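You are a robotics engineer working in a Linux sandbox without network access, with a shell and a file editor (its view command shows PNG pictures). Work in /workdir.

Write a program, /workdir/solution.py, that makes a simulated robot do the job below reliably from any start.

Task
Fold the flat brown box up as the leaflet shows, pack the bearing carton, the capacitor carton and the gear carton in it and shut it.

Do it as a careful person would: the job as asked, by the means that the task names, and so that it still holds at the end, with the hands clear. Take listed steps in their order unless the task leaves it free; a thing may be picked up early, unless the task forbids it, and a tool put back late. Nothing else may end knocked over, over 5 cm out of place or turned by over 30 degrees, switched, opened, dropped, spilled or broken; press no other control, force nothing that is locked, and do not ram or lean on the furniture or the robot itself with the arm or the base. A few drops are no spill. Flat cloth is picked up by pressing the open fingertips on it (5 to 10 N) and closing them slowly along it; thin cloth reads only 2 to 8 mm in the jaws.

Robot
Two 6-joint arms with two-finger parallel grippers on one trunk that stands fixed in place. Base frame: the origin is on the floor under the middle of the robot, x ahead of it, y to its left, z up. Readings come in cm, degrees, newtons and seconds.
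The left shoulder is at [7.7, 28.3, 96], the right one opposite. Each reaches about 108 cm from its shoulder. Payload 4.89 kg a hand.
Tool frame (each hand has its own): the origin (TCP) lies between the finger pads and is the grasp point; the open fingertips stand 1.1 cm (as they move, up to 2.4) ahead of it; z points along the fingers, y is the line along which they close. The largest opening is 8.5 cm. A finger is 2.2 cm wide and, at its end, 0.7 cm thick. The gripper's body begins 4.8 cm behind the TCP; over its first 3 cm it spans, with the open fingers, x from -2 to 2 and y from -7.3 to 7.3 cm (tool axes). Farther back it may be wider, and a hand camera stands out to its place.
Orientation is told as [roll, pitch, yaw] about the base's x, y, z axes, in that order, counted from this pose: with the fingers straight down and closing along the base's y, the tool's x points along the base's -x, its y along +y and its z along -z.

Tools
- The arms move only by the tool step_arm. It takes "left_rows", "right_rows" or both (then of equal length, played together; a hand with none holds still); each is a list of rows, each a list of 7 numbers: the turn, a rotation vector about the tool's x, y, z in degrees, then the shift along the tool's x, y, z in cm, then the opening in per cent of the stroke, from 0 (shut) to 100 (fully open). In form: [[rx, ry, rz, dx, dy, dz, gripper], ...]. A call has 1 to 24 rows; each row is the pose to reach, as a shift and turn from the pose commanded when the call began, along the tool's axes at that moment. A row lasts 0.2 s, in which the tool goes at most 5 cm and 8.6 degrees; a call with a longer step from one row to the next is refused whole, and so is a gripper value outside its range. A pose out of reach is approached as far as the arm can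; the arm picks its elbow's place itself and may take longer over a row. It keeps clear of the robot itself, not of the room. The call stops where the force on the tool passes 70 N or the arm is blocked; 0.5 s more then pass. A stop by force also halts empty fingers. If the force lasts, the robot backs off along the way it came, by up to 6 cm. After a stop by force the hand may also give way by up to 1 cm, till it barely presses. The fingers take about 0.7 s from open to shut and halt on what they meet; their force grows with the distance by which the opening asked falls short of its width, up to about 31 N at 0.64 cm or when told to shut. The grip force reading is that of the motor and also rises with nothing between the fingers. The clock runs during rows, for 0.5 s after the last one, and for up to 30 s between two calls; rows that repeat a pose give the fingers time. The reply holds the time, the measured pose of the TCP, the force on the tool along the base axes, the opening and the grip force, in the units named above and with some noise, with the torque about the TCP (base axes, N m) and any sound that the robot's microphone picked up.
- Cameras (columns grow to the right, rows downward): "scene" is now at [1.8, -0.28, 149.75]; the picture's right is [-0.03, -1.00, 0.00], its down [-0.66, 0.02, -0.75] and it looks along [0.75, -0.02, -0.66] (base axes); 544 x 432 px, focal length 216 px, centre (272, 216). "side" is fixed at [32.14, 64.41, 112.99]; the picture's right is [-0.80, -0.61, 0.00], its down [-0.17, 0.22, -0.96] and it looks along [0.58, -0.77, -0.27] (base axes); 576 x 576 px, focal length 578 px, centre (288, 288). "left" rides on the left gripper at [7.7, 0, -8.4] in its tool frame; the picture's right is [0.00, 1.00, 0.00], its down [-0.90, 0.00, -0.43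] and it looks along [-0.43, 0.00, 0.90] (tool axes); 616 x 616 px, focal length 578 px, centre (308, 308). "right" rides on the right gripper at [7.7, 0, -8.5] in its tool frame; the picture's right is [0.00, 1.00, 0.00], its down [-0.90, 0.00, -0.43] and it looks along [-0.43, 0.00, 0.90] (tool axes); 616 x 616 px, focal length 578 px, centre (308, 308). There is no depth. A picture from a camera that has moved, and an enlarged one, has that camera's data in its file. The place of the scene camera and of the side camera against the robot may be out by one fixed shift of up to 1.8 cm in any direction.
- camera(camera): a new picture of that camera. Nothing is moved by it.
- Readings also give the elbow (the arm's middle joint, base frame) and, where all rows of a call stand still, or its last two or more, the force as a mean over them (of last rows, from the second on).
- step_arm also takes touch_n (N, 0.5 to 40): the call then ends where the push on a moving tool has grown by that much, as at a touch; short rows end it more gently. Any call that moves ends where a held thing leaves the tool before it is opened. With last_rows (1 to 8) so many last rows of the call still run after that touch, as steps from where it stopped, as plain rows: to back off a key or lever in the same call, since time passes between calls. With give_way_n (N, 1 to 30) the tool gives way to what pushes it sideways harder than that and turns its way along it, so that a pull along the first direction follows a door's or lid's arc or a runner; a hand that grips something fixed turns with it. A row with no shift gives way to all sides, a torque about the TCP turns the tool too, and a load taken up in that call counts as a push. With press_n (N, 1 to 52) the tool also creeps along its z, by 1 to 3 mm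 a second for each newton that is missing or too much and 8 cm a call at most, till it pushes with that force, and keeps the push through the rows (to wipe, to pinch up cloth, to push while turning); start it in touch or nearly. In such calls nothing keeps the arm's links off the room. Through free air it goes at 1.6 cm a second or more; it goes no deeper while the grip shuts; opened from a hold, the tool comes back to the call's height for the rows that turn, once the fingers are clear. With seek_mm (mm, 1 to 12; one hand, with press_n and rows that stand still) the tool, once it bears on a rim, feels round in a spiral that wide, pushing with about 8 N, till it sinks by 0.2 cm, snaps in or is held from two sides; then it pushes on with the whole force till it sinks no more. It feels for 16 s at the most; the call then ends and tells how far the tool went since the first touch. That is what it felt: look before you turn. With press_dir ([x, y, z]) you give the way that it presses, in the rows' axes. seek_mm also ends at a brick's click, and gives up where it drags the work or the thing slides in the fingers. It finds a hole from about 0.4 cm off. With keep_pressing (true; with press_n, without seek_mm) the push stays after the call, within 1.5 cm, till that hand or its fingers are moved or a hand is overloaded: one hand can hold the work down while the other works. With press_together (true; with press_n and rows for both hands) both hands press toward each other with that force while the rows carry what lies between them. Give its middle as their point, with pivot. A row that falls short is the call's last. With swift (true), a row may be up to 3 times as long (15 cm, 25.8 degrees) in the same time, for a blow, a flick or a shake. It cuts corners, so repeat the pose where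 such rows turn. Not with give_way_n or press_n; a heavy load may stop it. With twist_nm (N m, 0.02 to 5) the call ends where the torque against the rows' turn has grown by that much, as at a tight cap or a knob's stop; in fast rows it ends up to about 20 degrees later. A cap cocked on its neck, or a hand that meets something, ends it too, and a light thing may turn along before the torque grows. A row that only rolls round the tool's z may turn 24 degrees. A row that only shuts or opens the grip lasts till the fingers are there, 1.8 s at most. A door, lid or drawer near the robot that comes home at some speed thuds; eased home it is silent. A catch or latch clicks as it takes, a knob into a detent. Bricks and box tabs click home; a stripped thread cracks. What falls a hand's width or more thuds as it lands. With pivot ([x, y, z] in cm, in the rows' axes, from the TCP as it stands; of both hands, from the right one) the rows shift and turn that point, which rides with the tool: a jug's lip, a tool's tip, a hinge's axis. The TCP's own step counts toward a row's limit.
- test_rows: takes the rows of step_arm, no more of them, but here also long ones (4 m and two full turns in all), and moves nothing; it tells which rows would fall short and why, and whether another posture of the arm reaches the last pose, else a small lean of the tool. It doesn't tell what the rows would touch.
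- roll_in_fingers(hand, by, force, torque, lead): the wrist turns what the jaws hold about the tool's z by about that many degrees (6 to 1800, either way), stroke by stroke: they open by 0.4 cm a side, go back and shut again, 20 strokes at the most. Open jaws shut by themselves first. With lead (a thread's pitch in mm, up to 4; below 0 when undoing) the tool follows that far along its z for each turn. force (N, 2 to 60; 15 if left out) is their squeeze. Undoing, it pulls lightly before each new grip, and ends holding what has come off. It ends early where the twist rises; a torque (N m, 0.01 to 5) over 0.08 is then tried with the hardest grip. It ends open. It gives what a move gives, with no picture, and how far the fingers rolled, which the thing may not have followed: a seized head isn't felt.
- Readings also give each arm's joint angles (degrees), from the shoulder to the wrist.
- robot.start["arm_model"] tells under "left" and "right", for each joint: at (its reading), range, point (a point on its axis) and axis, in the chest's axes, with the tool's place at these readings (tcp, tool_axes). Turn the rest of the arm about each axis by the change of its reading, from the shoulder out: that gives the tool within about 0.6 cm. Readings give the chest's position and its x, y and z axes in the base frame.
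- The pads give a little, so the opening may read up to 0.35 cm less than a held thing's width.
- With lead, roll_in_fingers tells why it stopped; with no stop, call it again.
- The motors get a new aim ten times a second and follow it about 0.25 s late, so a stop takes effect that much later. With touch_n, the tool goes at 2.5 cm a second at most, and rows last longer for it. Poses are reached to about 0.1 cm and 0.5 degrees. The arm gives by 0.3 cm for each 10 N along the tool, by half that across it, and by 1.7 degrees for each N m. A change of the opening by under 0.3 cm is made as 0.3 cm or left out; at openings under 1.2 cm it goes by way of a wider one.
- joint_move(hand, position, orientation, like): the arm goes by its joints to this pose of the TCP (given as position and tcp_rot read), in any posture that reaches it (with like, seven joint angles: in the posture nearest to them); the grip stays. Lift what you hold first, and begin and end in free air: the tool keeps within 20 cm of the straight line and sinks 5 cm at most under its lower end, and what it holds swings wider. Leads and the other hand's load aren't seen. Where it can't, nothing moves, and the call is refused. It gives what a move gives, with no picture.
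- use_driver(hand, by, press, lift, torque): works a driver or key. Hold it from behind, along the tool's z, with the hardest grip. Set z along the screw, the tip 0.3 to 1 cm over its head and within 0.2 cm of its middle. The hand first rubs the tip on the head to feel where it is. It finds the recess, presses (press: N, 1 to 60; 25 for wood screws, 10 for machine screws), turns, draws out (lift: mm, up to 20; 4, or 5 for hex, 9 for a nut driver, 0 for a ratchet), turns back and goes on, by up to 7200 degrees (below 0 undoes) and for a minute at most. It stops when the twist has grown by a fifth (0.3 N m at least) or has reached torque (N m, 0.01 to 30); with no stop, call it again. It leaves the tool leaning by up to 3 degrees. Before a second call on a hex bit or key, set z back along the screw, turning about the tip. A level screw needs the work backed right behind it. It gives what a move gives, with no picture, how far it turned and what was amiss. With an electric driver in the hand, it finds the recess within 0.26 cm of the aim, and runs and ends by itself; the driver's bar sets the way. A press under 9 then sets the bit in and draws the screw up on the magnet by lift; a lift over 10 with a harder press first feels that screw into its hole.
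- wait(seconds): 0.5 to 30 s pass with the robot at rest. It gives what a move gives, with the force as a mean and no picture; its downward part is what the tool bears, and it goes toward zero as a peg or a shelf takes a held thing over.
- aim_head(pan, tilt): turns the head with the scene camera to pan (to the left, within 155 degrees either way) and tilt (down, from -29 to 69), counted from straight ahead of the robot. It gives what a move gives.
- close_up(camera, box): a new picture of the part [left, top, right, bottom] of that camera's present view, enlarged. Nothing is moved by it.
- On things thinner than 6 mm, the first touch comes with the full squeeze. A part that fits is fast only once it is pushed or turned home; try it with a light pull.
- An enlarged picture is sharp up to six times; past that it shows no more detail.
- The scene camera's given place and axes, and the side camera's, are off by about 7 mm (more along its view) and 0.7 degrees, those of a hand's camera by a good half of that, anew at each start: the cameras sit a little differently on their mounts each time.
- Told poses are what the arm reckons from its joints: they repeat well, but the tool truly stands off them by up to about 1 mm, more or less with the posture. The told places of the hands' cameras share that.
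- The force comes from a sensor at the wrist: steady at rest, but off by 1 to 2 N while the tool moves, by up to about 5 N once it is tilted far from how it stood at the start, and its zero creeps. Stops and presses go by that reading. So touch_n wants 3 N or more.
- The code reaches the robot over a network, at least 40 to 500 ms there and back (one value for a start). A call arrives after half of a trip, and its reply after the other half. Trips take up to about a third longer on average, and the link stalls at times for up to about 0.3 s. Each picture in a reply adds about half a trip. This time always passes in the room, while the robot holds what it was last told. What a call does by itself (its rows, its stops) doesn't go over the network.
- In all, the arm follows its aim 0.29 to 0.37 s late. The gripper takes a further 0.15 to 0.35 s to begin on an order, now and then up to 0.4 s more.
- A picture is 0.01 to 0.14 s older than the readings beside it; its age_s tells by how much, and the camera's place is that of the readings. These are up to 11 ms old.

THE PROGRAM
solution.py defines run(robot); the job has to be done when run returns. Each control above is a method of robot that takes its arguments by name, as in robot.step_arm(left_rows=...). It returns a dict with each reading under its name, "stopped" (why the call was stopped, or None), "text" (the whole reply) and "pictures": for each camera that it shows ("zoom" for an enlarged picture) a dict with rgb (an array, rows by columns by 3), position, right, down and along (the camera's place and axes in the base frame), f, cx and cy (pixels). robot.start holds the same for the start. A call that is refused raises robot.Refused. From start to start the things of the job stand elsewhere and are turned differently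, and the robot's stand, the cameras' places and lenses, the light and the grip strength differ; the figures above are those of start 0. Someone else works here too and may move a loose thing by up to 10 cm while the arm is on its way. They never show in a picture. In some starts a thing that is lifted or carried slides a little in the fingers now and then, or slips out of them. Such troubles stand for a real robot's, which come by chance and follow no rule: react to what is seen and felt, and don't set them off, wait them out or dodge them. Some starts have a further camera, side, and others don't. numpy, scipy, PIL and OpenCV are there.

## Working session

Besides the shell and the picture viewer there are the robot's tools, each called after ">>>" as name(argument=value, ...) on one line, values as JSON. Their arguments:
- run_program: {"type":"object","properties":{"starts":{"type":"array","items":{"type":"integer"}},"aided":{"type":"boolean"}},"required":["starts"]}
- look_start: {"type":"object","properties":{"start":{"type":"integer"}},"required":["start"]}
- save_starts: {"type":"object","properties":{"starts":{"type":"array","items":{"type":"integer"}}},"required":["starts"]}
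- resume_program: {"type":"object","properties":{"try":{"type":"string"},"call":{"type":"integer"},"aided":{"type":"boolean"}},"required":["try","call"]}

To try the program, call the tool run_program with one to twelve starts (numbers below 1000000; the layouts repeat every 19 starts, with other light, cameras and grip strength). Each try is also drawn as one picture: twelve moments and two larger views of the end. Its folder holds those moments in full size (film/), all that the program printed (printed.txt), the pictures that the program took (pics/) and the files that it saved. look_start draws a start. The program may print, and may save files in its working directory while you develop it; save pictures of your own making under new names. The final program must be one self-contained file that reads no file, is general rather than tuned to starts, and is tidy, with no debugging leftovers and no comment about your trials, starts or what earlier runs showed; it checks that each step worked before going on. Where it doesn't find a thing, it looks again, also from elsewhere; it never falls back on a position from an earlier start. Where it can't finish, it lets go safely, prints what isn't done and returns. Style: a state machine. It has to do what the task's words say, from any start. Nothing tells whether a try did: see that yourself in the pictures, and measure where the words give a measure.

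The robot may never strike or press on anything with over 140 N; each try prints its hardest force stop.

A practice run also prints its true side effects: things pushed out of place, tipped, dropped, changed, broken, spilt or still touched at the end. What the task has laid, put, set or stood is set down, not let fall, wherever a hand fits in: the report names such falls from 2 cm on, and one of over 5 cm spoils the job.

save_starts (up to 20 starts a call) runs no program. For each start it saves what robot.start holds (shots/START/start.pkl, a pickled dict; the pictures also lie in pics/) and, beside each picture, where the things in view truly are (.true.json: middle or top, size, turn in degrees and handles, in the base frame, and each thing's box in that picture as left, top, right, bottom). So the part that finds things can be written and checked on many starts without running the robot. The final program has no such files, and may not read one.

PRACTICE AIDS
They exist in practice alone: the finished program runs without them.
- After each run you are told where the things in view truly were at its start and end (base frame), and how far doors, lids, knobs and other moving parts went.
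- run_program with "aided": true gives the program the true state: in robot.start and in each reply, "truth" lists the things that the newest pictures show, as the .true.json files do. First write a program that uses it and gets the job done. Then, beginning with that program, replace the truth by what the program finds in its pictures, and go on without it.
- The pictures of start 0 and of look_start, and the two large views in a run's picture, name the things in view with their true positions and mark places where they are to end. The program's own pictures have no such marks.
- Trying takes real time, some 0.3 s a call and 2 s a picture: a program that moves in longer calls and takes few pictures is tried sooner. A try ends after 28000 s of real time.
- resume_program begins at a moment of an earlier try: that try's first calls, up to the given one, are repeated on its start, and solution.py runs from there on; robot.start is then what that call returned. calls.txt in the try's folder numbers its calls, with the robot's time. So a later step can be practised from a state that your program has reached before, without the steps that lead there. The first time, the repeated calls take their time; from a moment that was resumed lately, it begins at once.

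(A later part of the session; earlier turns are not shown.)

>>> run_program(starts=[352,353,354,355,356,357,358,359,360])

```text
start 352: the program ran to its end; ended at 888 s after 302 calls; force stops 0; side effects: none; picture: runs/074_start352/film.png
truly, at the start (base frame, cm): flat brown box middle [74.0, -9.6, 76.1], turned 178.0 degrees; bearing carton middle [94.3, 5.6, 77.2], turned -88.0 degrees; flat brown box inside top [74.0, -9.8, 76.3], turned 178.0 degrees; capacitor carton middle [95.1, -5.0, 77.3], turned -83.0 degrees; gear carton middle [95.2, -17.7, 77.1], turned -84.0 degrees; flat brown box right lid wing middle [63.1, -30.1, 76.1], turned to 0.0 degrees (shut 90.0, open 0.0); flat brown box right back ear middle [62.6, -19.7, 76.1], turned to 0.0 degrees (shut 90.0, open 0.0); flat brown box right front ear middle [63.4, 1.6, 76.1], turned to -0.0 degrees (shut 90.0, open 0.0); flat brown box right side middle [63.0, -9.2, 76.1], turned to 0.0 degrees (shut 90.0, open 0.0); flat brown box lid middle [73.2, -30.2, 76.1], turned to 0.0 degrees (shut 90.0, open 0.0); flat brown box back wall middle [73.6, -20.2, 76.1], turned to -0.0 degrees (shut 90.0, open 0.0); flat brown box inner wall middle [74.7, 6.4, 76.1], turned to 0.0 degrees (shut 90.0, open 0.0); flat brown box wall top middle [74.6, 3.7, 76.1], turned to -0.0 degrees (shut 90.0, open 0.0); flat brown box lid flap middle [72.8, -39.8, 76.1], turned to 0.0 degrees (shut 90.0, open 0.0); flat brown box front wall middle [74.5, 1.0, 76.1], turned to -0.0 degrees (shut 90.0, open 0.0); flat brown box left lid wing middle [83.2, -31.0, 76.1], turned to 0.0 degrees (shut 90.0, open 0.0)
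truly, at the end (base frame, cm): flat brown box middle [68.2, 16.0, 76.1], turned -179.0 degrees; bearing carton middle [63.3, 15.7, 77.5], turned -89.0 degrees; flat brown box inside top [68.2, 15.8, 76.3], turned -179.0 degrees; capacitor carton middle [68.4, 15.8, 77.6], turned -89.0 degrees; gear carton middle [73.5, 16.0, 77.4], turned -90.0 degrees; flat brown box wall top middle [68.1, 23.9, 81.0], turned to 89.3 degrees (shut 90.0, open 0.0); flat brown box right front ear middle [62.3, 23.8, 78.6], turned to 89.6 degrees (shut 90.0, open 0.0); flat brown box front wall middle [68.1, 24.2, 78.6], turned to 89.4 degrees (shut 90.0, open 0.0); flat brown box inner wall middle [68.1, 23.5, 78.6], turned to 89.8 degrees (shut 90.0, open 0.0); flat brown box lid flap middle [68.1, 23.0, 78.6], turned to 86.1 degrees (shut 90.0, open 0.0); flat brown box left front ear middle [73.8, 23.9, 78.6], turned to 89.6 degrees (shut 90.0, open 0.0); flat brown box lid middle [68.2, 15.3, 80.8], turned to 93.7 degrees (shut 90.0, open 0.0); flat brown box right side middle [59.5, 15.9, 78.6], turned to 89.5 degrees (shut 90.0, open 0.0); flat brown box right lid wing middle [59.9, 15.5, 78.9], turned to 87.8 degrees (shut 90.0, open 0.0); flat brown box left lid wing middle [76.4, 15.7, 78.9], turned to 87.8 degrees (shut 90.0, open 0.0); flat brown box left side middle [76.8, 16.1, 78.6], turned to 89.4 degrees (shut 90.0, open 0.0)
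truly, parts that move: flat brown box right lid wing turns from 90 (shut) to 0 (open) degrees: 0 at the start, 0 to 144.4 on the way, 87.8 at the end; flat brown box right back ear turns from 90 (shut) to 0 (open) degrees: 0 at the start, -27.9 to 166.4 on the way, 89.9 at the end; flat brown box right front ear turns from 90 (shut) to 0 (open) degrees: -0 at the start, -27.9 to 166.2 on the way, 89.6 at the end; flat brown box right side turns from 90 (shut) to 0 (open) degrees: 0 at the start, 0 to 146.4 on the way, 89.5 at the end; flat brown box lid turns from 90 (shut) to 0 (open) degrees: 0 at the start, -6 to 93.7 on the way, 93.7 at the end; flat brown box back wall turns from 90 (shut) to 0 (open) degrees: -0 at the start, -1.7 to 90.6 on the way, 87.8 at the end; flat brown box inner wall turns from 90 (shut) to 0 (open) degrees: 0 at the start, 0 to 122 on the way, 89.8 at the end; flat brown box wall top turns from 90 (shut) to 0 (open) degrees: -0 at the start, -0 to 92 on the way, 89.3 at the end
Trouble with picking the cartons: the gear carton is not in the jaws.
The box is folded, packed and shut.

start 353: the program ran to its end; ended at 794 s after 287 calls; force stops 0; side effects: none; picture: runs/074_start353/film.png
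truly, at the start (base frame, cm): flat brown box middle [67.5, 1.1, 76.1], turned -176.0 degrees; bearing carton middle [85.9, 11.2, 77.2], turned -115.0 degrees; flat brown box inside top [67.5, 1.0, 76.3], turned -176.0 degrees; capacitor carton middle [85.6, 1.7, 77.3], turned -85.0 degrees; gear carton middle [85.6, -6.7, 77.1], turned -89.0 degrees; flat brown box inner wall middle [66.3, 17.1, 76.1], turned to 0.0 degrees (shut 90.0, open 0.0); flat brown box wall top middle [66.5, 14.4, 76.1], turned to -0.0 degrees (shut 90.0, open 0.0); flat brown box front wall middle [66.7, 11.7, 76.1], turned to -0.0 degrees (shut 90.0, open 0.0); test block lid middle [82.3, 35.0, 79.0], turned to -0.0 degrees (shut 0.0, open 100.0); flat brown box right lid wing middle [59.1, -20.5, 76.1], turned to 0.0 degrees (shut 90.0, open 0.0); flat brown box right front ear middle [55.7, 11.0, 76.1], turned to -0.0 degrees (shut 90.0, open 0.0); flat brown box left front ear middle [77.7, 12.7, 76.1], turned to -0.0 degrees (shut 90.0, open 0.0); quick-connect test block middle [83.0, 35.0, 78.1], turned -90.0 degrees; flat brown box right back ear middle [57.3, -10.2, 76.1], turned to 0.0 degrees (shut 90.0, open 0.0); flat brown box lid middle [69.1, -19.4, 76.1], turned to 0.0 degrees (shut 90.0, open 0.0); flat brown box lid flap middle [69.8, -29.0, 76.1], turned to 0.0 degrees (shut 90.0, open 0.0)
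truly, at the end (base frame, cm): flat brown box middle [57.8, 15.9, 76.1], turned -179.0 degrees; bearing carton middle [52.9, 15.2, 77.5], turned -88.0 degrees; flat brown box inside top [57.9, 15.7, 76.3], turned -179.0 degrees; capacitor carton middle [58.1, 15.6, 77.6], turned -89.0 degrees; gear carton middle [63.1, 15.8, 77.4], turned -88.0 degrees; flat brown box wall top middle [57.7, 23.7, 80.9], turned to 91.2 degrees (shut 90.0, open 0.0); flat brown box right front ear middle [51.9, 23.6, 78.6], turned to 89.6 degrees (shut 90.0, open 0.0); flat brown box front wall middle [57.7, 24.1, 78.6], turned to 89.4 degrees (shut 90.0, open 0.0); flat brown box inner wall middle [57.7, 23.4, 78.6], turned to 87.9 degrees (shut 90.0, open 0.0); flat brown box lid flap middle [57.7, 22.9, 78.5], turned to 85.4 degrees (shut 90.0, open 0.0); flat brown box left front ear middle [63.4, 23.8, 78.6], turned to 89.6 degrees (shut 90.0, open 0.0); flat brown box lid middle [57.9, 15.2, 80.7], turned to 94.3 degrees (shut 90.0, open 0.0); flat brown box right side middle [49.2, 15.7, 78.6], turned to 89.5 degrees (shut 90.0, open 0.0); flat brown box right lid wing middle [49.6, 15.3, 78.9], turned to 87.8 degrees (shut 90.0, open 0.0); flat brown box left lid wing middle [66.1, 15.6, 78.9], turned to 87.8 degrees (shut 90.0, open 0.0); flat brown box left side middle [66.5, 16.1, 78.6], turned to 89.5 degrees (shut 90.0, open 0.0)
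truly, parts that move: flat brown box inner wall turns from 90 (shut) to 0 (open) degrees: 0 at the start, 0 to 123.5 on the way, 87.9 at the end; flat brown box wall top turns from 90 (shut) to 0 (open) degrees: -0 at the start, -0 to 93.9 on the way, 91.2 at the end; flat brown box front wall turns from 90 (shut) to 0 (open) degrees: -0 at the start, -0 to 90.6 on the way, 89.4 at the end; test block lid turns from 0 (shut) to 100 (open) degrees: -0 at the start, -0 to -0 on the way, -0 at the end; flat brown box right lid wing turns from 90 (shut) to 0 (open) degrees: 0 at the start, -0.1 to 144.7 on the way, 87.8 at the end; flat brown box right front ear turns from 90 (shut) to 0 (open) degrees: -0 at the start, -26.4 to 165.3 on the way, 89.6 at the end; flat brown box left front ear turns from 90 (shut) to 0 (open) degrees: -0 at the start, -21.7 to 164.4 on the way, 89.6 at the end; flat brown box right back ear turns from 90 (shut) to 0 (open) degrees: 0 at the start, -26.4 to 166.5 on the way, 89.5 at the end
The box is folded, packed and shut.

start 354: the program ran to its end; ended at 830 s after 287 calls; force stops 0; side effects: none; picture: runs/074_start354/film.png
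truly, at the start (base frame, cm): flat brown box middle [65.1, 1.9, 76.1], turned 179.0 degrees; bearing carton middle [89.5, 13.8, 77.2], turned -72.0 degrees; flat brown box inside top [65.1, 1.7, 76.3], turned 179.0 degrees; capacitor carton middle [89.0, 4.5, 77.3], turned -86.0 degrees; gear carton middle [88.0, -5.0, 77.1], turned -98.0 degrees; flat brown box lid middle [64.7, -18.7, 76.1], turned to 0.0 degrees (shut 90.0, open 0.0); flat brown box lid flap middle [64.5, -28.3, 76.1], turned to 0.0 degrees (shut 90.0, open 0.0); flat brown box left lid wing middle [74.7, -19.2, 76.1], turned to 0.0 degrees (shut 90.0, open 0.0); flat brown box right front ear middle [54.3, 12.9, 76.1], turned to -0.0 degrees (shut 90.0, open 0.0); flat brown box right lid wing middle [54.6, -18.8, 76.1], turned to 0.0 degrees (shut 90.0, open 0.0); flat brown box back wall middle [64.9, -8.7, 76.1], turned to -0.0 degrees (shut 90.0, open 0.0); flat brown box inner wall middle [65.4, 17.9, 76.1], turned to 0.0 degrees (shut 90.0, open 0.0); flat brown box wall top middle [65.4, 15.2, 76.1], turned to -0.0 degrees (shut 90.0, open 0.0); flat brown box front wall middle [65.3, 12.5, 76.1], turned to -0.0 degrees (shut 90.0, open 0.0); flat brown box left back ear middle [75.9, -8.8, 76.1], turned to 0.0 degrees (shut 90.0, open 0.0); flat brown box right back ear middle [53.9, -8.4, 76.1], turned to 0.0 degrees (shut 90.0, open 0.0)
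truly, at the end (base frame, cm): flat brown box middle [62.7, 15.7, 76.1], turned -179.0 degrees; bearing carton middle [58.1, 15.4, 77.5], turned -89.0 degrees; flat brown box inside top [62.7, 15.6, 76.3], turned -179.0 degrees; capacitor carton middle [63.0, 15.5, 77.6], turned -89.0 degrees; gear carton middle [68.0, 15.6, 77.4], turned -89.0 degrees; flat brown box wall top middle [62.5, 23.6, 81.0], turned to 88.1 degrees (shut 90.0, open 0.0); flat brown box right front ear middle [56.8, 23.4, 78.6], turned to 89.6 degrees (shut 90.0, open 0.0); flat brown box front wall middle [62.5, 23.9, 78.6], turned to 89.4 degrees (shut 90.0, open 0.0); flat brown box inner wall middle [62.6, 23.2, 78.6], turned to 91.1 degrees (shut 90.0, open 0.0); flat brown box lid flap middle [62.6, 22.7, 78.8], turned to 86.3 degrees (shut 90.0, open 0.0); flat brown box left front ear middle [68.3, 23.7, 78.6], turned to 89.6 degrees (shut 90.0, open 0.0); flat brown box lid middle [62.7, 15.0, 80.8], turned to 93.4 degrees (shut 90.0, open 0.0); flat brown box right side middle [54.1, 15.5, 78.6], turned to 89.4 degrees (shut 90.0, open 0.0); flat brown box right lid wing middle [54.5, 15.1, 79.0], turned to 87.7 degrees (shut 90.0, open 0.0); flat brown box left lid wing middle [71.0, 15.5, 79.0], turned to 87.7 degrees (shut 90.0, open 0.0); flat brown box left side middle [71.4, 15.9, 78.6], turned to 89.4 degrees (shut 90.0, open 0.0)
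truly, parts that move: flat brown box lid turns from 90 (shut) to 0 (open) degrees: 0 at the start, -10.8 to 93.4 on the way, 93.4 at the end; flat brown box lid flap turns from 90 (shut) to 0 (open) degrees: 0 at the start, 0 to 110 on the way, 86.3 at the end; flat brown box left lid wing turns from 90 (shut) to 0 (open) degrees: 0 at the start, -0.3 to 144.8 on the way, 87.7 at the end; flat brown box right front ear turns from 90 (shut) to 0 (open) degrees: -0 at the start, -29.2 to 163.9 on the way, 89.6 at the end; flat brown box right lid wing turns from 90 (shut) to 0 (open) degrees: 0 at the start, 0 to 144.6 on the way, 87.7 at the end; flat brown box back wall turns from 90 (shut) to 0 (open) degrees: -0 at the start, -1.5 to 90.6 on the way, 87.5 at the end; flat brown box inner wall turns from 90 (shut) to 0 (open) degrees: 0 at the start, 0 to 121.4 on the way, 91.1 at the end; flat brown box wall top turns from 90 (shut) to 0 (open) degrees: -0 at the start, -0 to 90.5 on the way, 88.1 at the end
The box is folded, packed and shut.

start 355: the program ran to its end; ended at 800 s after 286 calls; force stops 0; side effects: none; picture: runs/074_start355/film.png
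truly, at the start (base frame, cm): flat brown box middle [79.7, -8.3, 76.1], turned -171.0 degrees; bearing carton middle [99.4, 7.5, 77.2], turned -110.0 degrees; flat brown box inside top [79.8, -8.4, 76.3], turned -171.0 degrees; capacitor carton middle [98.3, -4.8, 77.3], turned -82.0 degrees; gear carton middle [100.5, -16.6, 77.1], turned -101.0 degrees; flat brown box right lid wing middle [73.1, -30.5, 76.1], turned to 0.0 degrees (shut 90.0, open 0.0); flat brown box right back ear middle [70.5, -20.4, 76.1], turned to 0.0 degrees (shut 90.0, open 0.0); flat brown box lid middle [83.0, -28.6, 76.1], turned to 0.0 degrees (shut 90.0, open 0.0); flat brown box back wall middle [81.4, -18.7, 76.1], turned to -0.0 degrees (shut 90.0, open 0.0); flat brown box lid flap middle [84.5, -38.1, 76.1], turned to 0.0 degrees (shut 90.0, open 0.0); flat brown box right side middle [68.8, -10.0, 76.1], turned to 0.0 degrees (shut 90.0, open 0.0); flat brown box left lid wing middle [92.9, -27.3, 76.1], turned to 0.0 degrees (shut 90.0, open 0.0); flat brown box left back ear middle [92.3, -16.9, 76.1], turned to 0.0 degrees (shut 90.0, open 0.0); flat brown box right front ear middle [67.1, 0.6, 76.1], turned to -0.0 degrees (shut 90.0, open 0.0); flat brown box left side middle [90.7, -6.5, 76.1], turned to 0.0 degrees (shut 90.0, open 0.0); flat brown box front wall middle [78.1, 2.2, 76.1], turned to -0.0 degrees (shut 90.0, open 0.0)
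truly, at the end (base frame, cm): flat brown box middle [73.3, 15.8, 76.1], turned -178.0 degrees; bearing carton middle [68.5, 15.3, 77.5], turned -88.0 degrees; flat brown box inside top [73.3, 15.6, 76.3], turned -178.0 degrees; capacitor carton middle [73.6, 15.6, 77.6], turned -88.0 degrees; gear carton middle [78.2, 15.6, 77.4], turned -88.0 degrees; flat brown box wall top middle [73.0, 23.6, 80.9], turned to 92.1 degrees (shut 90.0, open 0.0); flat brown box right front ear middle [67.3, 23.5, 78.6], turned to 89.6 degrees (shut 90.0, open 0.0); flat brown box front wall middle [73.0, 24.0, 78.6], turned to 89.4 degrees (shut 90.0, open 0.0); flat brown box inner wall middle [73.0, 23.2, 78.6], turned to 87.0 degrees (shut 90.0, open 0.0); flat brown box lid flap middle [73.1, 22.8, 78.9], turned to 86.6 degrees (shut 90.0, open 0.0); flat brown box left front ear middle [78.8, 23.8, 78.6], turned to 89.6 degrees (shut 90.0, open 0.0); flat brown box lid middle [73.3, 15.1, 80.9], turned to 93.0 degrees (shut 90.0, open 0.0); flat brown box right lid wing middle [65.0, 15.1, 79.0], turned to 87.8 degrees (shut 90.0, open 0.0); flat brown box right side middle [64.6, 15.5, 78.6], turned to 89.5 degrees (shut 90.0, open 0.0); flat brown box left lid wing middle [81.5, 15.6, 79.0], turned to 87.8 degrees (shut 90.0, open 0.0); flat brown box left side middle [81.9, 16.0, 78.6], turned to 89.6 degrees (shut 90.0, open 0.0)
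truly, parts that move: flat brown box right lid wing turns from 90 (shut) to 0 (open) degrees: 0 at the start, 0 to 144.6 on the way, 87.8 at the end; flat brown box right back ear turns from 90 (shut) to 0 (open) degrees: 0 at the start, -38.3 to 164.6 on the way, 89.4 at the end; flat brown box lid turns from 90 (shut) to 0 (open) degrees: 0 at the start, -9.3 to 93 on the way, 93 at the end; flat brown box back wall turns from 90 (shut) to 0 (open) degrees: -0 at the start, -1.4 to 90.6 on the way, 87.4 at the end; flat brown box lid flap turns from 90 (shut) to 0 (open) degrees: 0 at the start, -0.1 to 109.5 on the way, 86.6 at the end; flat brown box right side turns from 90 (shut) to 0 (open) degrees: 0 at the start, 0 to 149 on the way, 89.5 at the end; flat brown box left lid wing turns from 90 (shut) to 0 (open) degrees: 0 at the start, -0.1 to 144.4 on the way, 87.8 at the end; flat brown box left back ear turns from 90 (shut) to 0 (open) degrees: 0 at the start, -21.2 to 167 on the way, 94.2 at the end
The box is folded, packed and shut.

start 356: the program ran to its end; ended at 882 s after 318 calls; force stops 0; side effects: none; picture: runs/074_start356/film.png
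truly, at the start (base frame, cm): flat brown box middle [70.5, 6.3, 76.1], turned -174.0 degrees; bearing carton middle [94.8, 11.5, 77.2], turned -76.0 degrees; flat brown box inside top [70.5, 6.1, 76.3], turned -174.0 degrees; capacitor carton middle [95.2, 4.2, 77.3], turned -87.0 degrees; gear carton middle [92.3, -8.9, 77.1], turned -107.0 degrees; flat brown box inner wall middle [68.9, 22.2, 76.1], turned to 0.0 degrees (shut 90.0, open 0.0); flat brown box right lid wing middle [62.6, -15.6, 76.1], turned to 0.0 degrees (shut 90.0, open 0.0); flat brown box wall top middle [69.2, 19.5, 76.1], turned to -0.0 degrees (shut 90.0, open 0.0); flat brown box right back ear middle [60.6, -5.3, 76.1], turned to 0.0 degrees (shut 90.0, open 0.0); flat brown box front wall middle [69.4, 16.8, 76.1], turned to -0.0 degrees (shut 90.0, open 0.0); flat brown box right front ear middle [58.4, 15.9, 76.1], turned to -0.0 degrees (shut 90.0, open 0.0); flat brown box left front ear middle [80.4, 18.1, 76.1], turned to -0.0 degrees (shut 90.0, open 0.0); flat brown box lid middle [72.6, -14.3, 76.1], turned to 0.0 degrees (shut 90.0, open 0.0); test block lid middle [92.3, 35.0, 79.0], turned to -0.0 degrees (shut 0.0, open 100.0); flat brown box lid flap middle [73.5, -23.8, 76.1], turned to 0.0 degrees (shut 90.0, open 0.0); flat brown box back wall middle [71.5, -4.3, 76.1], turned to -0.0 degrees (shut 90.0, open 0.0)
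truly, at the end (base frame, cm): flat brown box middle [68.0, 15.8, 76.1], turned -179.0 degrees; bearing carton middle [63.0, 15.3, 77.5], turned 1.0 degrees; flat brown box inside top [68.0, 15.7, 76.3], turned -179.0 degrees; capacitor carton middle [68.2, 15.5, 77.6], turned -88.0 degrees; gear carton middle [73.1, 15.7, 77.4], turned -88.0 degrees; flat brown box wall top middle [67.8, 23.7, 81.0], turned to 87.9 degrees (shut 90.0, open 0.0); flat brown box right front ear middle [62.0, 23.5, 78.6], turned to 89.6 degrees (shut 90.0, open 0.0); flat brown box front wall middle [67.8, 24.0, 78.6], turned to 89.4 degrees (shut 90.0, open 0.0); flat brown box inner wall middle [67.8, 23.3, 78.6], turned to 91.2 degrees (shut 90.0, open 0.0); flat brown box lid flap middle [67.8, 22.9, 78.8], turned to 86.3 degrees (shut 90.0, open 0.0); flat brown box left front ear middle [73.5, 23.8, 78.6], turned to 89.6 degrees (shut 90.0, open 0.0); flat brown box lid middle [68.0, 15.1, 80.8], turned to 93.4 degrees (shut 90.0, open 0.0); flat brown box right side middle [59.3, 15.6, 78.6], turned to 89.4 degrees (shut 90.0, open 0.0); flat brown box right lid wing middle [59.7, 15.2, 79.0], turned to 87.7 degrees (shut 90.0, open 0.0); flat brown box left lid wing middle [76.2, 15.6, 79.0], turned to 87.7 degrees (shut 90.0, open 0.0); flat brown box left side middle [76.6, 16.1, 78.6], turned to 89.4 degrees (shut 90.0, open 0.0)
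truly, parts that move: flat brown box inner wall turns from 90 (shut) to 0 (open) degrees: 0 at the start, 0 to 119.9 on the way, 91.2 at the end; flat brown box right lid wing turns from 90 (shut) to 0 (open) degrees: 0 at the start, 0 to 144.9 on the way, 87.7 at the end; flat brown box wall top turns from 90 (shut) to 0 (open) degrees: -0 at the start, -0 to 90.6 on the way, 87.9 at the end; flat brown box right back ear turns from 90 (shut) to 0 (open) degrees: 0 at the start, -32.9 to 165.8 on the way, 89.5 at the end; flat brown box front wall turns from 90 (shut) to 0 (open) degrees: -0 at the start, -0 to 90.7 on the way, 89.4 at the end; flat brown box right front ear turns from 90 (shut) to 0 (open) degrees: -0 at the start, -33 to 164.4 on the way, 89.6 at the end; flat brown box left front ear turns from 90 (shut) to 0 (open) degrees: -0 at the start, -22.4 to 164.3 on the way, 89.6 at the end; flat brown box lid turns from 90 (shut) to 0 (open) degrees: 0 at the start, -11 to 93.4 on the way, 93.4 at the end
Trouble with putting the cartons in: the left arm was stopped (stopped in row 5 (left hand): the held thing left the tool; the commanded pose is now the measured one).
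Trouble with putting the cartons in: the left arm was stopped (stopped in row 6 (left hand): the held thing left the tool; the commanded pose is now the measured one).
The box is folded, packed and shut.

start 357: the program ran to its end; ended at 833 s after 286 calls; force stops 0; side effects: none; picture: runs/074_start357/film.png
truly, at the start (base frame, cm): flat brown box middle [76.6, 14.7, 76.1], turned 175.0 degrees; bearing carton middle [97.2, 15.8, 77.2], turned -76.0 degrees; flat brown box inside top [76.6, 14.6, 76.3], turned 175.0 degrees; capacitor carton middle [97.7, 5.0, 77.3], turned -100.0 degrees; gear carton middle [97.0, -8.2, 77.1], turned -103.0 degrees; flat brown box right front ear middle [66.6, 26.5, 76.1], turned to -0.0 degrees (shut 90.0, open 0.0); flat brown box right side middle [65.6, 15.8, 76.1], turned to 0.0 degrees (shut 90.0, open 0.0); flat brown box inner wall middle [78.1, 30.7, 76.1], turned to 0.0 degrees (shut 90.0, open 0.0); flat brown box wall top middle [77.8, 28.0, 76.1], turned to -0.0 degrees (shut 90.0, open 0.0); flat brown box front wall middle [77.6, 25.3, 76.1], turned to -0.0 degrees (shut 90.0, open 0.0); flat brown box right lid wing middle [64.6, -5.2, 76.1], turned to 0.0 degrees (shut 90.0, open 0.0); flat brown box right back ear middle [64.6, 5.3, 76.1], turned to 0.0 degrees (shut 90.0, open 0.0); flat brown box left front ear middle [88.6, 24.4, 76.1], turned to -0.0 degrees (shut 90.0, open 0.0); flat brown box lid flap middle [73.7, -15.3, 76.1], turned to 0.0 degrees (shut 90.0, open 0.0); flat brown box lid middle [74.6, -5.8, 76.1], turned to 0.0 degrees (shut 90.0, open 0.0); flat brown box back wall middle [75.6, 4.2, 76.1], turned to -0.0 degrees (shut 90.0, open 0.0)
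truly, at the end (base frame, cm): flat brown box middle [73.1, 15.8, 76.1], turned -179.0 degrees; bearing carton middle [68.2, 15.4, 77.5], turned -89.0 degrees; flat brown box inside top [73.1, 15.6, 76.3], turned -179.0 degrees; capacitor carton middle [73.3, 15.6, 77.6], turned -89.0 degrees; gear carton middle [78.4, 15.8, 77.4], turned -89.0 degrees; flat brown box wall top middle [72.9, 23.7, 81.0], turned to 88.8 degrees (shut 90.0, open 0.0); flat brown box right front ear middle [67.2, 23.6, 78.6], turned to 89.6 degrees (shut 90.0, open 0.0); flat brown box front wall middle [72.9, 24.0, 78.6], turned to 89.4 degrees (shut 90.0, open 0.0); flat brown box inner wall middle [72.9, 23.3, 78.6], turned to 90.3 degrees (shut 90.0, open 0.0); flat brown box lid flap middle [73.0, 22.8, 78.9], turned to 86.7 degrees (shut 90.0, open 0.0); flat brown box left front ear middle [78.7, 23.7, 78.6], turned to 89.6 degrees (shut 90.0, open 0.0); flat brown box lid middle [73.1, 15.1, 80.9], turned to 92.9 degrees (shut 90.0, open 0.0); flat brown box right lid wing middle [64.8, 15.3, 79.1], turned to 87.7 degrees (shut 90.0, open 0.0); flat brown box right side middle [64.4, 15.7, 78.6], turned to 89.3 degrees (shut 90.0, open 0.0); flat brown box left lid wing middle [81.3, 15.5, 79.1], turned to 87.7 degrees (shut 90.0, open 0.0); flat brown box left side middle [81.7, 15.9, 78.6], turned to 89.3 degrees (shut 90.0, open 0.0)
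truly, parts that move: flat brown box right front ear turns from 90 (shut) to 0 (open) degrees: -0 at the start, -33.4 to 162.2 on the way, 89.6 at the end; flat brown box right side turns from 90 (shut) to 0 (open) degrees: 0 at the start, 0 to 147.9 on the way, 89.3 at the end; flat brown box inner wall turns from 90 (shut) to 0 (open) degrees: 0 at the start, 0 to 122.1 on the way, 90.3 at the end; flat brown box wall top turns from 90 (shut) to 0 (open) degrees: -0 at the start, -0 to 91.3 on the way, 88.8 at the end; flat brown box front wall turns from 90 (shut) to 0 (open) degrees: -0 at the start, -0 to 90.8 on the way, 89.4 at the end; flat brown box right lid wing turns from 90 (shut) to 0 (open) degrees: 0 at the start, -0.2 to 144.2 on the way, 87.7 at the end; flat brown box right back ear turns from 90 (shut) to 0 (open) degrees: 0 at the start, -33.4 to 164.2 on the way, 89.4 at the end; flat brown box left front ear turns from 90 (shut) to 0 (open) degrees: -0 at the start, -17.2 to 165.9 on the way, 89.6 at the end
The box is folded, packed and shut.

start 358: the program ran to its end; ended at 940 s after 336 calls; force stops 0; side effects: none; picture: runs/074_start358/film.png
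truly, at the start (base frame, cm): flat brown box middle [71.5, 12.0, 76.1], turned -164.0 degrees; bearing carton middle [94.5, 17.0, 77.2], turned -91.0 degrees; flat brown box inside top [71.5, 11.8, 76.3], turned -164.0 degrees; capacitor carton middle [92.7, 9.7, 77.3], turned -95.0 degrees; gear carton middle [95.0, -7.2, 77.1], turned -84.0 degrees; flat brown box inner wall middle [67.0, 27.4, 76.1], turned to 0.0 degrees (shut 90.0, open 0.0); flat brown box wall top middle [67.8, 24.8, 76.1], turned to -0.0 degrees (shut 90.0, open 0.0); flat brown box front wall middle [68.5, 22.2, 76.1], turned to -0.0 degrees (shut 90.0, open 0.0); flat brown box right front ear middle [57.9, 19.2, 76.1], turned to -0.0 degrees (shut 90.0, open 0.0); flat brown box right lid wing middle [67.7, -10.9, 76.1], turned to 0.0 degrees (shut 90.0, open 0.0); flat brown box right back ear middle [63.8, -1.2, 76.1], turned to 0.0 degrees (shut 90.0, open 0.0); flat brown box left front ear middle [79.1, 25.4, 76.1], turned to -0.0 degrees (shut 90.0, open 0.0); flat brown box lid middle [77.3, -7.8, 76.1], turned to 0.0 degrees (shut 90.0, open 0.0); flat brown box right side middle [60.9, 8.9, 76.1], turned to 0.0 degrees (shut 90.0, open 0.0); flat brown box lid flap middle [79.9, -17.0, 76.1], turned to 0.0 degrees (shut 90.0, open 0.0); flat brown box back wall middle [74.5, 1.8, 76.1], turned to -0.0 degrees (shut 90.0, open 0.0)
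truly, at the end (base frame, cm): flat brown box middle [68.1, 16.0, 76.1], turned -179.0 degrees; bearing carton middle [63.4, 15.6, 77.5], turned -89.0 degrees; flat brown box inside top [68.1, 15.8, 76.3], turned -179.0 degrees; capacitor carton middle [68.3, 15.7, 77.6], turned -89.0 degrees; gear carton middle [73.4, 16.0, 77.4], turned -89.0 degrees; flat brown box wall top middle [68.0, 23.8, 81.0], turned to 89.8 degrees (shut 90.0, open 0.0); flat brown box right front ear middle [62.2, 23.7, 78.6], turned to 89.6 degrees (shut 90.0, open 0.0); flat brown box front wall middle [68.0, 24.1, 78.6], turned to 89.4 degrees (shut 90.0, open 0.0); flat brown box inner wall middle [68.0, 23.4, 78.6], turned to 89.4 degrees (shut 90.0, open 0.0); flat brown box lid flap middle [68.0, 23.0, 78.7], turned to 86.2 degrees (shut 90.0, open 0.0); flat brown box left front ear middle [73.7, 23.9, 78.6], turned to 89.6 degrees (shut 90.0, open 0.0); flat brown box lid middle [68.2, 15.3, 80.8], turned to 93.5 degrees (shut 90.0, open 0.0); flat brown box right side middle [59.5, 15.8, 78.6], turned to 89.4 degrees (shut 90.0, open 0.0); flat brown box right lid wing middle [59.9, 15.4, 79.0], turned to 87.7 degrees (shut 90.0, open 0.0); flat brown box left lid wing middle [76.4, 15.7, 79.0], turned to 87.7 degrees (shut 90.0, open 0.0); flat brown box left side middle [76.8, 16.1, 78.6], turned to 89.4 degrees (shut 90.0, open 0.0)
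truly, parts that move: flat brown box inner wall turns from 90 (shut) to 0 (open) degrees: 0 at the start, 0 to 120.6 on the way, 89.4 at the end; flat brown box wall top turns from 90 (shut) to 0 (open) degrees: -0 at the start, -0 to 92.4 on the way, 89.8 at the end; flat brown box front wall turns from 90 (shut) to 0 (open) degrees: -0 at the start, -0 to 90.6 on the way, 89.4 at the end; flat brown box right front ear turns from 90 (shut) to 0 (open) degrees: -0 at the start, -27.9 to 164.7 on the way, 89.6 at the end; flat brown box right lid wing turns from 90 (shut) to 0 (open) degrees: 0 at the start, 0 to 144.3 on the way, 87.7 at the end; flat brown box right back ear turns from 90 (shut) to 0 (open) degrees: 0 at the start, -27.9 to 166 on the way, 92.4 at the end; flat brown box left front ear turns from 90 (shut) to 0 (open) degrees: -0 at the start, -22.9 to 164.3 on the way, 89.6 at the end; flat brown box lid turns from 90 (shut) to 0 (open) degrees: 0 at the start, -6.1 to 93.5 on the way, 93.5 at the end
Trouble with picking the cartons: the capacitor carton is not in the jaws.
Trouble with putting the cartons in: the left arm was stopped (stopped in row 10 (left hand): the held thing left the tool; the commanded pose is now the measured one).
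Trouble with putting the cartons in: the right arm was stopped (stopped in row 6 (right hand): the held thing left the tool; the commanded pose is now the measured one).
The box is folded, packed and shut.

start 359: the program ran to its end; ended at 796 s after 287 calls; force stops 0; side effects: none; picture: runs/074_start359/film.png
truly, at the start (base frame, cm): flat brown box middle [78.0, 9.3, 76.1], turned -178.0 degrees; bearing carton middle [100.4, 14.9, 77.2], turned -76.0 degrees; flat brown box inside top [78.0, 9.2, 76.3], turned -178.0 degrees; capacitor carton middle [97.8, 7.2, 77.3], turned -109.0 degrees; gear carton middle [100.7, -3.8, 77.1], turned -71.0 degrees; flat brown box right lid wing middle [68.6, -11.9, 76.1], turned to 0.0 degrees (shut 90.0, open 0.0); flat brown box right back ear middle [67.3, -1.5, 76.1], turned to 0.0 degrees (shut 90.0, open 0.0); flat brown box inner wall middle [77.5, 25.3, 76.1], turned to 0.0 degrees (shut 90.0, open 0.0); flat brown box wall top middle [77.6, 22.6, 76.1], turned to -0.0 degrees (shut 90.0, open 0.0); flat brown box right front ear middle [66.7, 19.7, 76.1], turned to -0.0 degrees (shut 90.0, open 0.0); flat brown box lid flap middle [79.0, -20.9, 76.1], turned to 0.0 degrees (shut 90.0, open 0.0); flat brown box lid middle [78.7, -11.3, 76.1], turned to 0.0 degrees (shut 90.0, open 0.0); flat brown box front wall middle [77.7, 19.9, 76.1], turned to -0.0 degrees (shut 90.0, open 0.0); test block lid middle [97.3, 40.0, 79.0], turned to -0.0 degrees (shut 0.0, open 100.0); flat brown box back wall middle [78.4, -1.2, 76.1], turned to -0.0 degrees (shut 90.0, open 0.0); flat brown box right side middle [67.0, 9.0, 76.1], turned to 0.0 degrees (shut 90.0, open 0.0)
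truly, at the end (base frame, cm): flat brown box middle [73.0, 15.9, 76.1], turned -178.0 degrees; bearing carton middle [68.2, 15.5, 77.5], turned -87.0 degrees; flat brown box inside top [73.0, 15.7, 76.3], turned -178.0 degrees; capacitor carton middle [73.2, 15.7, 77.6], turned -88.0 degrees; gear carton middle [78.2, 15.7, 77.4], turned -88.0 degrees; flat brown box wall top middle [72.7, 23.7, 81.0], turned to 89.9 degrees (shut 90.0, open 0.0); flat brown box right front ear middle [66.9, 23.5, 78.6], turned to 89.6 degrees (shut 90.0, open 0.0); flat brown box front wall middle [72.7, 24.1, 78.6], turned to 89.4 degrees (shut 90.0, open 0.0); flat brown box lid flap middle [72.7, 22.9, 79.1], turned to 87.4 degrees (shut 90.0, open 0.0); flat brown box inner wall middle [72.7, 23.4, 78.6], turned to 89.3 degrees (shut 90.0, open 0.0); flat brown box left front ear middle [78.4, 23.9, 78.6], turned to 89.6 degrees (shut 90.0, open 0.0); flat brown box lid middle [73.0, 15.2, 81.0], turned to 92.1 degrees (shut 90.0, open 0.0); flat brown box right lid wing middle [64.7, 15.2, 79.2], turned to 87.7 degrees (shut 90.0, open 0.0); flat brown box right side middle [64.3, 15.6, 78.6], turned to 89.3 degrees (shut 90.0, open 0.0); flat brown box left lid wing middle [81.2, 15.8, 79.2], turned to 87.7 degrees (shut 90.0, open 0.0); flat brown box left side middle [81.6, 16.2, 78.6], turned to 89.3 degrees (shut 90.0, open 0.0)
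truly, parts that move: flat brown box right lid wing turns from 90 (shut) to 0 (open) degrees: 0 at the start, 0 to 144.8 on the way, 87.7 at the end; flat brown box right back ear turns from 90 (shut) to 0 (open) degrees: 0 at the start, -27.9 to 164 on the way, 91 at the end; flat brown box inner wall turns from 90 (shut) to 0 (open) degrees: 0 at the start, 0 to 122.4 on the way, 89.3 at the end; flat brown box wall top turns from 90 (shut) to 0 (open) degrees: -0 at the start, -0 to 92.5 on the way, 89.9 at the end; flat brown box right front ear turns from 90 (shut) to 0 (open) degrees: -0 at the start, -27.9 to 162.6 on the way, 89.6 at the end; flat brown box lid flap turns from 90 (shut) to 0 (open) degrees: 0 at the start, 0 to 110.2 on the way, 87.4 at the end; flat brown box lid turns from 90 (shut) to 0 (open) degrees: 0 at the start, -10 to 92.1 on the way, 92.1 at the end; flat brown box front wall turns from 90 (shut) to 0 (open) degrees: -0 at the start, -0 to 90.7 on the way, 89.4 at the end
The box is folded, packed and shut.

start 360: the program ran to its end; ended at 905 s after 302 calls; force stops 0; side effects: none; picture: runs/074_start360/film.png
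truly, at the start (base frame, cm): flat brown box middle [68.5, -8.1, 76.1], turned -174.0 degrees; bearing carton middle [84.8, 6.1, 77.2], turned -98.0 degrees; flat brown box inside top [68.5, -8.3, 76.3], turned -174.0 degrees; capacitor carton middle [86.0, -7.2, 77.3], turned -88.0 degrees; gear carton middle [85.3, -15.0, 77.1], turned -90.0 degrees; flat brown box right front ear middle [56.4, 1.4, 76.1], turned to -0.0 degrees (shut 90.0, open 0.0); flat brown box inner wall middle [66.8, 7.8, 76.1], turned to 0.0 degrees (shut 90.0, open 0.0); flat brown box wall top middle [67.1, 5.2, 76.1], turned to -0.0 degrees (shut 90.0, open 0.0); flat brown box lid flap middle [71.8, -38.1, 76.1], turned to 0.0 degrees (shut 90.0, open 0.0); flat brown box front wall middle [67.4, 2.4, 76.1], turned to -0.0 degrees (shut 90.0, open 0.0); flat brown box right lid wing middle [60.8, -30.0, 76.1], turned to 0.0 degrees (shut 90.0, open 0.0); flat brown box lid middle [70.8, -28.6, 76.1], turned to 0.0 degrees (shut 90.0, open 0.0); flat brown box right side middle [57.5, -9.3, 76.1], turned to 0.0 degrees (shut 90.0, open 0.0); flat brown box left lid wing middle [80.8, -27.8, 76.1], turned to 0.0 degrees (shut 90.0, open 0.0); flat brown box left front ear middle [78.3, 3.8, 76.1], turned to -0.0 degrees (shut 90.0, open 0.0); test block lid middle [82.3, 30.0, 79.0], turned to -0.0 degrees (shut 0.0, open 100.0)
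truly, at the end (base frame, cm): flat brown box middle [58.0, 15.9, 76.1], turned -179.0 degrees; bearing carton middle [53.2, 15.5, 77.5], turned -89.0 degrees; flat brown box inside top [58.0, 15.8, 76.3], turned -179.0 degrees; capacitor carton middle [58.1, 15.6, 77.6], turned -89.0 degrees; gear carton middle [63.1, 15.8, 77.4], turned -89.0 degrees; flat brown box wall top middle [57.8, 23.8, 80.9], turned to 92.2 degrees (shut 90.0, open 0.0); flat brown box right front ear middle [52.1, 23.6, 78.6], turned to 89.6 degrees (shut 90.0, open 0.0); flat brown box front wall middle [57.8, 24.1, 78.6], turned to 89.4 degrees (shut 90.0, open 0.0); flat brown box inner wall middle [57.8, 23.4, 78.6], turned to 87.0 degrees (shut 90.0, open 0.0); flat brown box lid flap middle [57.8, 23.0, 78.9], turned to 86.5 degrees (shut 90.0, open 0.0); flat brown box left front ear middle [63.6, 23.9, 78.6], turned to 89.6 degrees (shut 90.0, open 0.0); flat brown box lid middle [58.0, 15.2, 80.9], turned to 93.1 degrees (shut 90.0, open 0.0); flat brown box right lid wing middle [49.7, 15.3, 79.0], turned to 87.8 degrees (shut 90.0, open 0.0); flat brown box right side middle [49.3, 15.7, 78.6], turned to 89.6 degrees (shut 90.0, open 0.0); flat brown box left lid wing middle [66.3, 15.7, 79.0], turned to 87.8 degrees (shut 90.0, open 0.0); flat brown box left side middle [66.7, 16.1, 78.6], turned to 89.6 degrees (shut 90.0, open 0.0)
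truly, parts that move: flat brown box right front ear turns from 90 (shut) to 0 (open) degrees: -0 at the start, -27.9 to 164.3 on the way, 89.6 at the end; flat brown box inner wall turns from 90 (shut) to 0 (open) degrees: 0 at the start, 0 to 121.6 on the way, 87 at the end; flat brown box wall top turns from 90 (shut) to 0 (open) degrees: -0 at the start, -0 to 95 on the way, 92.2 at the end; flat brown box lid flap turns from 90 (shut) to 0 (open) degrees: 0 at the start, 0 to 108.4 on the way, 86.5 at the end; flat brown box front wall turns from 90 (shut) to 0 (open) degrees: -0 at the start, -0 to 90.6 on the way, 89.4 at the end; flat brown box right lid wing turns from 90 (shut) to 0 (open) degrees: 0 at the start, 0 to 144.6 on the way, 87.8 at the end; flat brown box lid turns from 90 (shut) to 0 (open) degrees: 0 at the start, -6.9 to 93.1 on the way, 93.1 at the end; flat brown box right side turns from 90 (shut) to 0 (open) degrees: 0 at the start, 0 to 146.7 on the way, 89.6 at the end
Trouble with picking the cartons: the capacitor carton is not in the jaws.
The box is folded, packed and shut.
```

View /workdir/runs/074_start356/film.png

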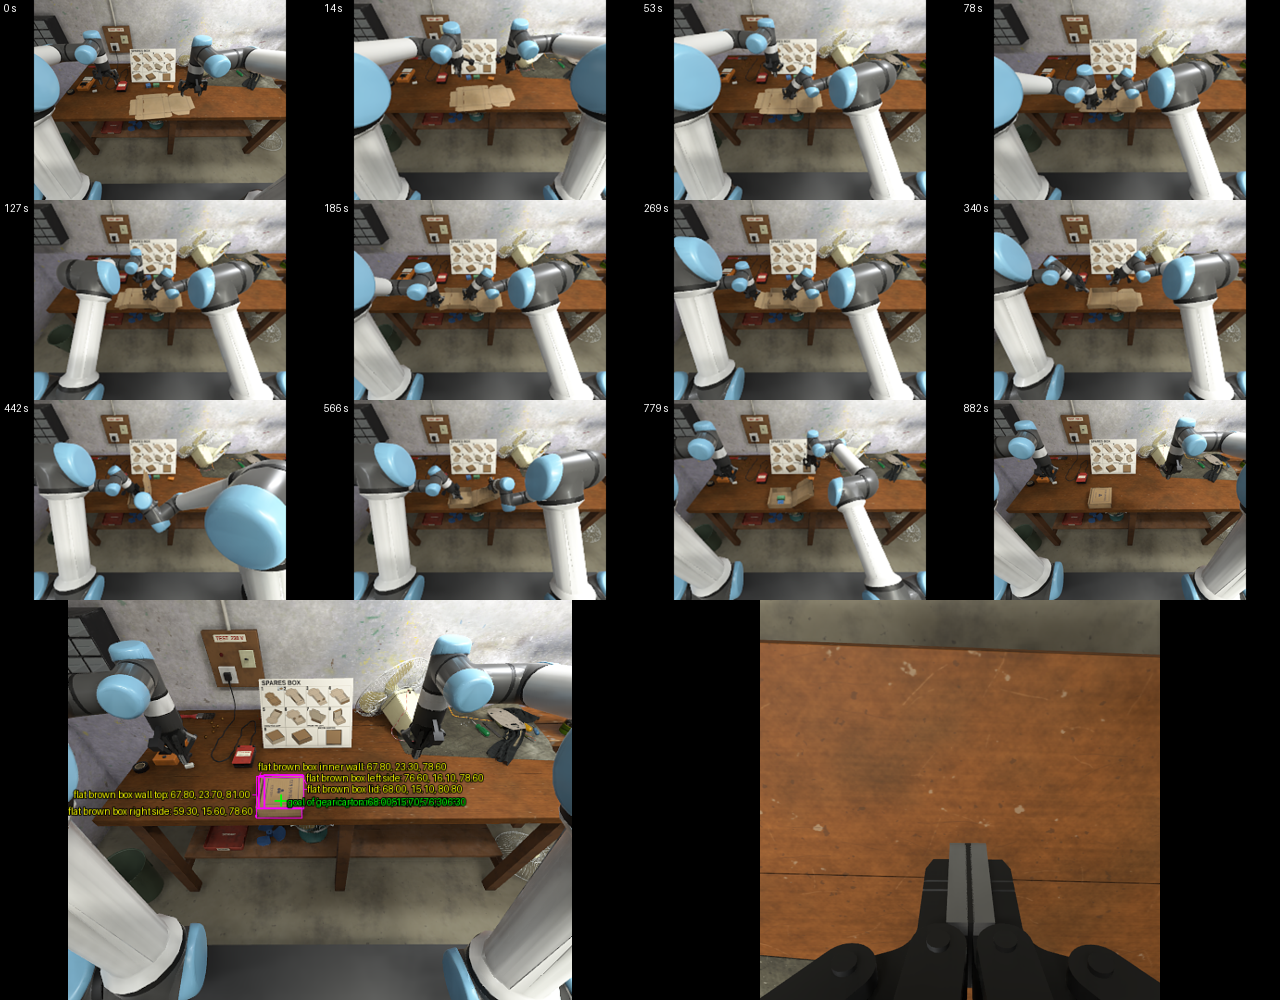

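View /workdir/runs/074_start358/film.png

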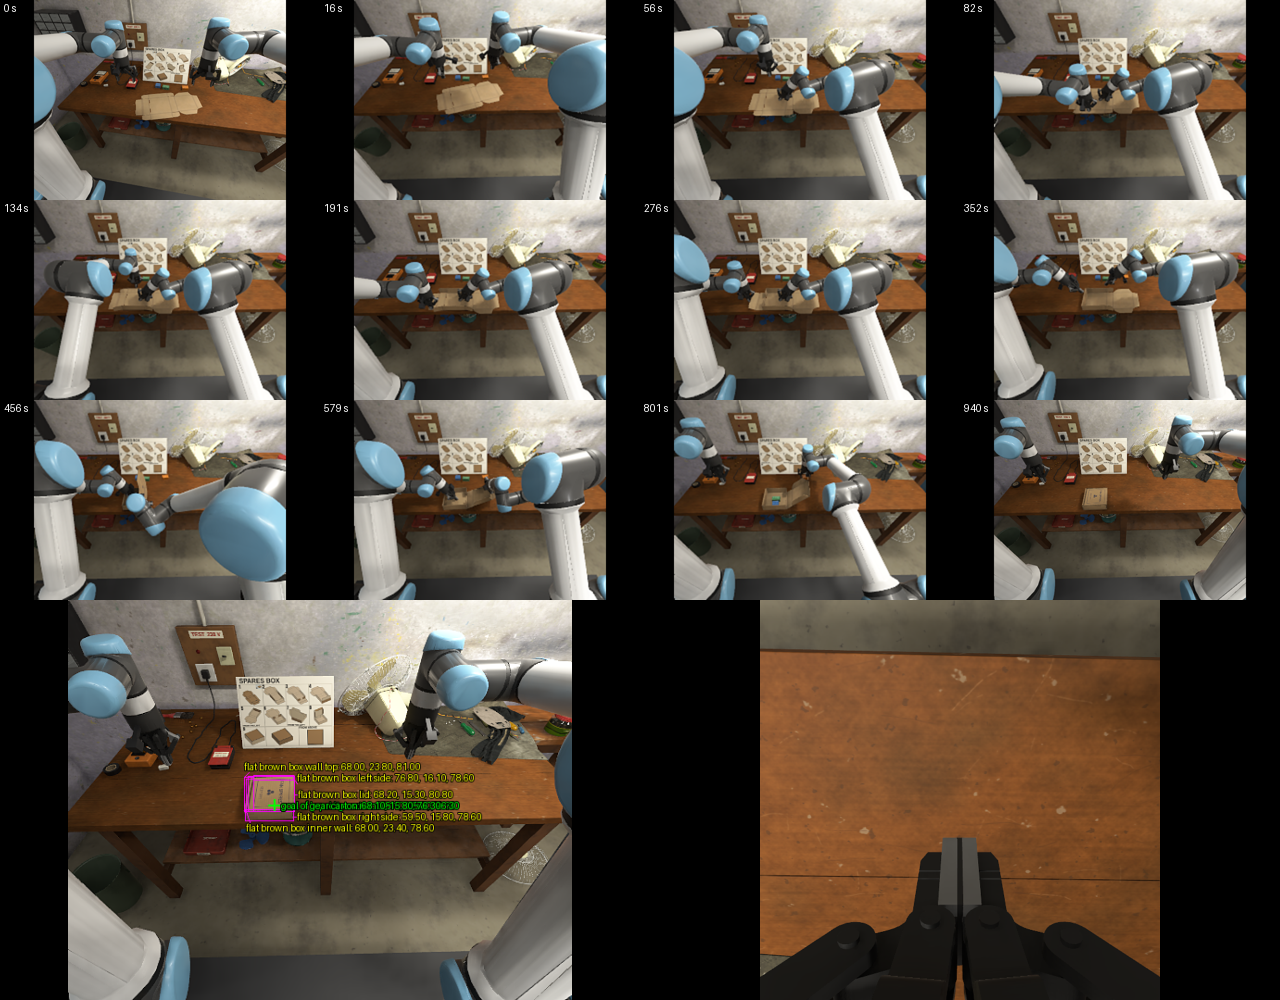

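```bash
cd /workdir; for s in 351 352 356 358 360; do d=$(ls -d runs/07[34]_start$s); echo == $d; cat $d/printed.txt; ls $d; done; grep -n -i "left the tool\|thud\|fell\|slid" runs/074_start356/calls.txt runs/074_start358/calls.txt | cut -c1-300
```

```text
== runs/073_start351
The box is folded, packed and shut.
calls.txt
film
film.png
pics
printed.txt
solution.py
== runs/074_start352
Trouble with picking the cartons: the gear carton is not in the jaws.
The box is folded, packed and shut.
calls.txt
film
film.png
pics
printed.txt
solution.py
== runs/074_start356
Trouble with putting the cartons in: the left arm was stopped (stopped in row 5 (left hand): the held thing left the tool; the commanded pose is now the measured one).
Trouble with putting the cartons in: the left arm was stopped (stopped in row 6 (left hand): the held thing left the tool; the commanded pose is now the measured one).
The box is folded, packed and shut.
calls.txt
film
film.png
pics
printed.txt
solution.py
== runs/074_start358
Trouble with picking the cartons: the capacitor carton is not in the jaws.
Trouble with putting the cartons in: the left arm was stopped (stopped in row 10 (left hand): the held thing left the tool; the commanded pose is now the measured one).
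Trouble with putting the cartons in: the right arm was stopped (stopped in row 6 (right hand): the held thing left the tool; the commanded pose is now the measured one).
The box is folded, packed and shut.
calls.txt
film
film.png
pics
printed.txt
solution.py
== runs/074_start360
Trouble with picking the cartons: the capacitor carton is not in the jaws.
The box is folded, packed and shut.
calls.txt
film
film.png
pics
printed.txt
solution.py
```

```bash
cd /workdir; head -5 runs/074_start352/calls.txt | cut -c1-250; echo ...; sed -n '205,262p' runs/074_start352/calls.txt | cut -c1-150; ls runs/074_start352/pics | grep png | tail -32 | tr '\n' ' '; echo; ls runs/074_start358/pics | grep png | tail -40 | tr '\n' ' '; echo; ls runs/074_start360/pics | grep png | tail -32 | tr '\n' ' '; echo; grep -h Trouble runs/073_start*/printed.txt
```

```text
1 2.4 s step_arm
2 2.6 s camera
3 4.0 s aim_head
4 4.1 s camera
5 4.4 s close_up
...
205 644.3 s step_arm
206 644.4 s camera
207 646.7 s step_arm
208 648.6 s step_arm
209 654.1 s step_arm
210 654.2 s camera
211 656.4 s step_arm
212 659.0 s step_arm
213 660.5 s step_arm
214 664.7 s step_arm
215 668.4 s step_arm
216 673.2 s step_arm
217 674.7 s step_arm
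218 677.3 s step_arm
219 678.4 s step_arm
220 680.1 s step_arm
221 680.2 s close_up
222 680.5 s camera
223 681.0 s camera
224 683.6 s step_arm
225 683.7 s camera
226 688.3 s step_arm
227 691.7 s step_arm
228 697.0 s step_arm
229 697.1 s camera
230 699.3 s step_arm
231 701.9 s step_arm
232 703.4 s step_arm
233 707.1 s step_arm
234 710.6 s step_arm
235 715.4 s step_arm
236 716.9 s step_arm
237 719.6 s step_arm
238 723.8 s step_arm
239 726.3 s step_arm
240 726.5 s close_up
241 726.7 s camera
242 727.2 s camera
243 729.8 s step_arm
244 729.9 s camera
245 734.4 s step_arm
246 737.4 s step_arm
247 742.7 s step_arm
248 742.9 s camera
249 745.0 s step_arm
250 747.6 s step_arm
251 749.3 s step_arm
252 751.0 s step_arm
253 752.6 s step_arm
254 756.0 s step_arm
255 758.5 s step_arm
256 758.7 s close_up
257 758.9 s camera
258 768.9 s step_arm
259 769.0 s camera
260 773.2 s step_arm
261 776.2 s step_arm
262 781.7 s step_arm
180_right.png 195_zoom.png 196_right.png 212_zoom.png 213_right.png 229_zoom.png 230_right.png 242_zoom.png 243_right.png 246_left.png 251_left.png 262_zoom.png 263_left.png 264_left.png 266_left.png 271_right.png 282_zoom.png 283_left.png 284_left.png 287_left.png 291_right.png 299_zoom.png 300_left.png 303_left.png 307_right.png 318_zoom.png 319_left.png 320_left.png 327_zoom.png 328_right.png 346_zoom.png 347_right.png 
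180_right.png 195_zoom.png 196_right.png 212_zoom.png 213_right.png 229_zoom.png 230_right.png 242_zoom.png 243_right.png 246_left.png 252_left.png 263_zoom.png 264_left.png 265_left.png 267_left.png 272_left.png 280_zoom.png 281_left.png 283_left.png 287_left.png 297_zoom.png 298_left.png 300_left.png 304_left.png 316_zoom.png 317_left.png 318_left.png 320_left.png 324_right.png 334_zoom.png 335_left.png 337_left.png 341_right.png 353_zoom.png 354_left.png 355_left.png 361_zoom.png 362_right.png 380_zoom.png 381_right.png 
178_right.png 194_zoom.png 195_right.png 211_zoom.png 212_right.png 228_zoom.png 229_right.png 241_zoom.png 242_right.png 245_left.png 250_left.png 261_zoom.png 262_left.png 263_left.png 265_left.png 271_left.png 279_zoom.png 280_left.png 282_left.png 287_left.png 298_zoom.png 299_left.png 300_left.png 302_left.png 307_right.png 318_zoom.png 319_left.png 320_left.png 327_zoom.png 328_right.png 346_zoom.png 347_right.png 
Trouble with putting the cartons in: the left arm was stopped (stopped in row 13 (left hand): the held thing left the tool; the commanded pose is now the measured one).
```

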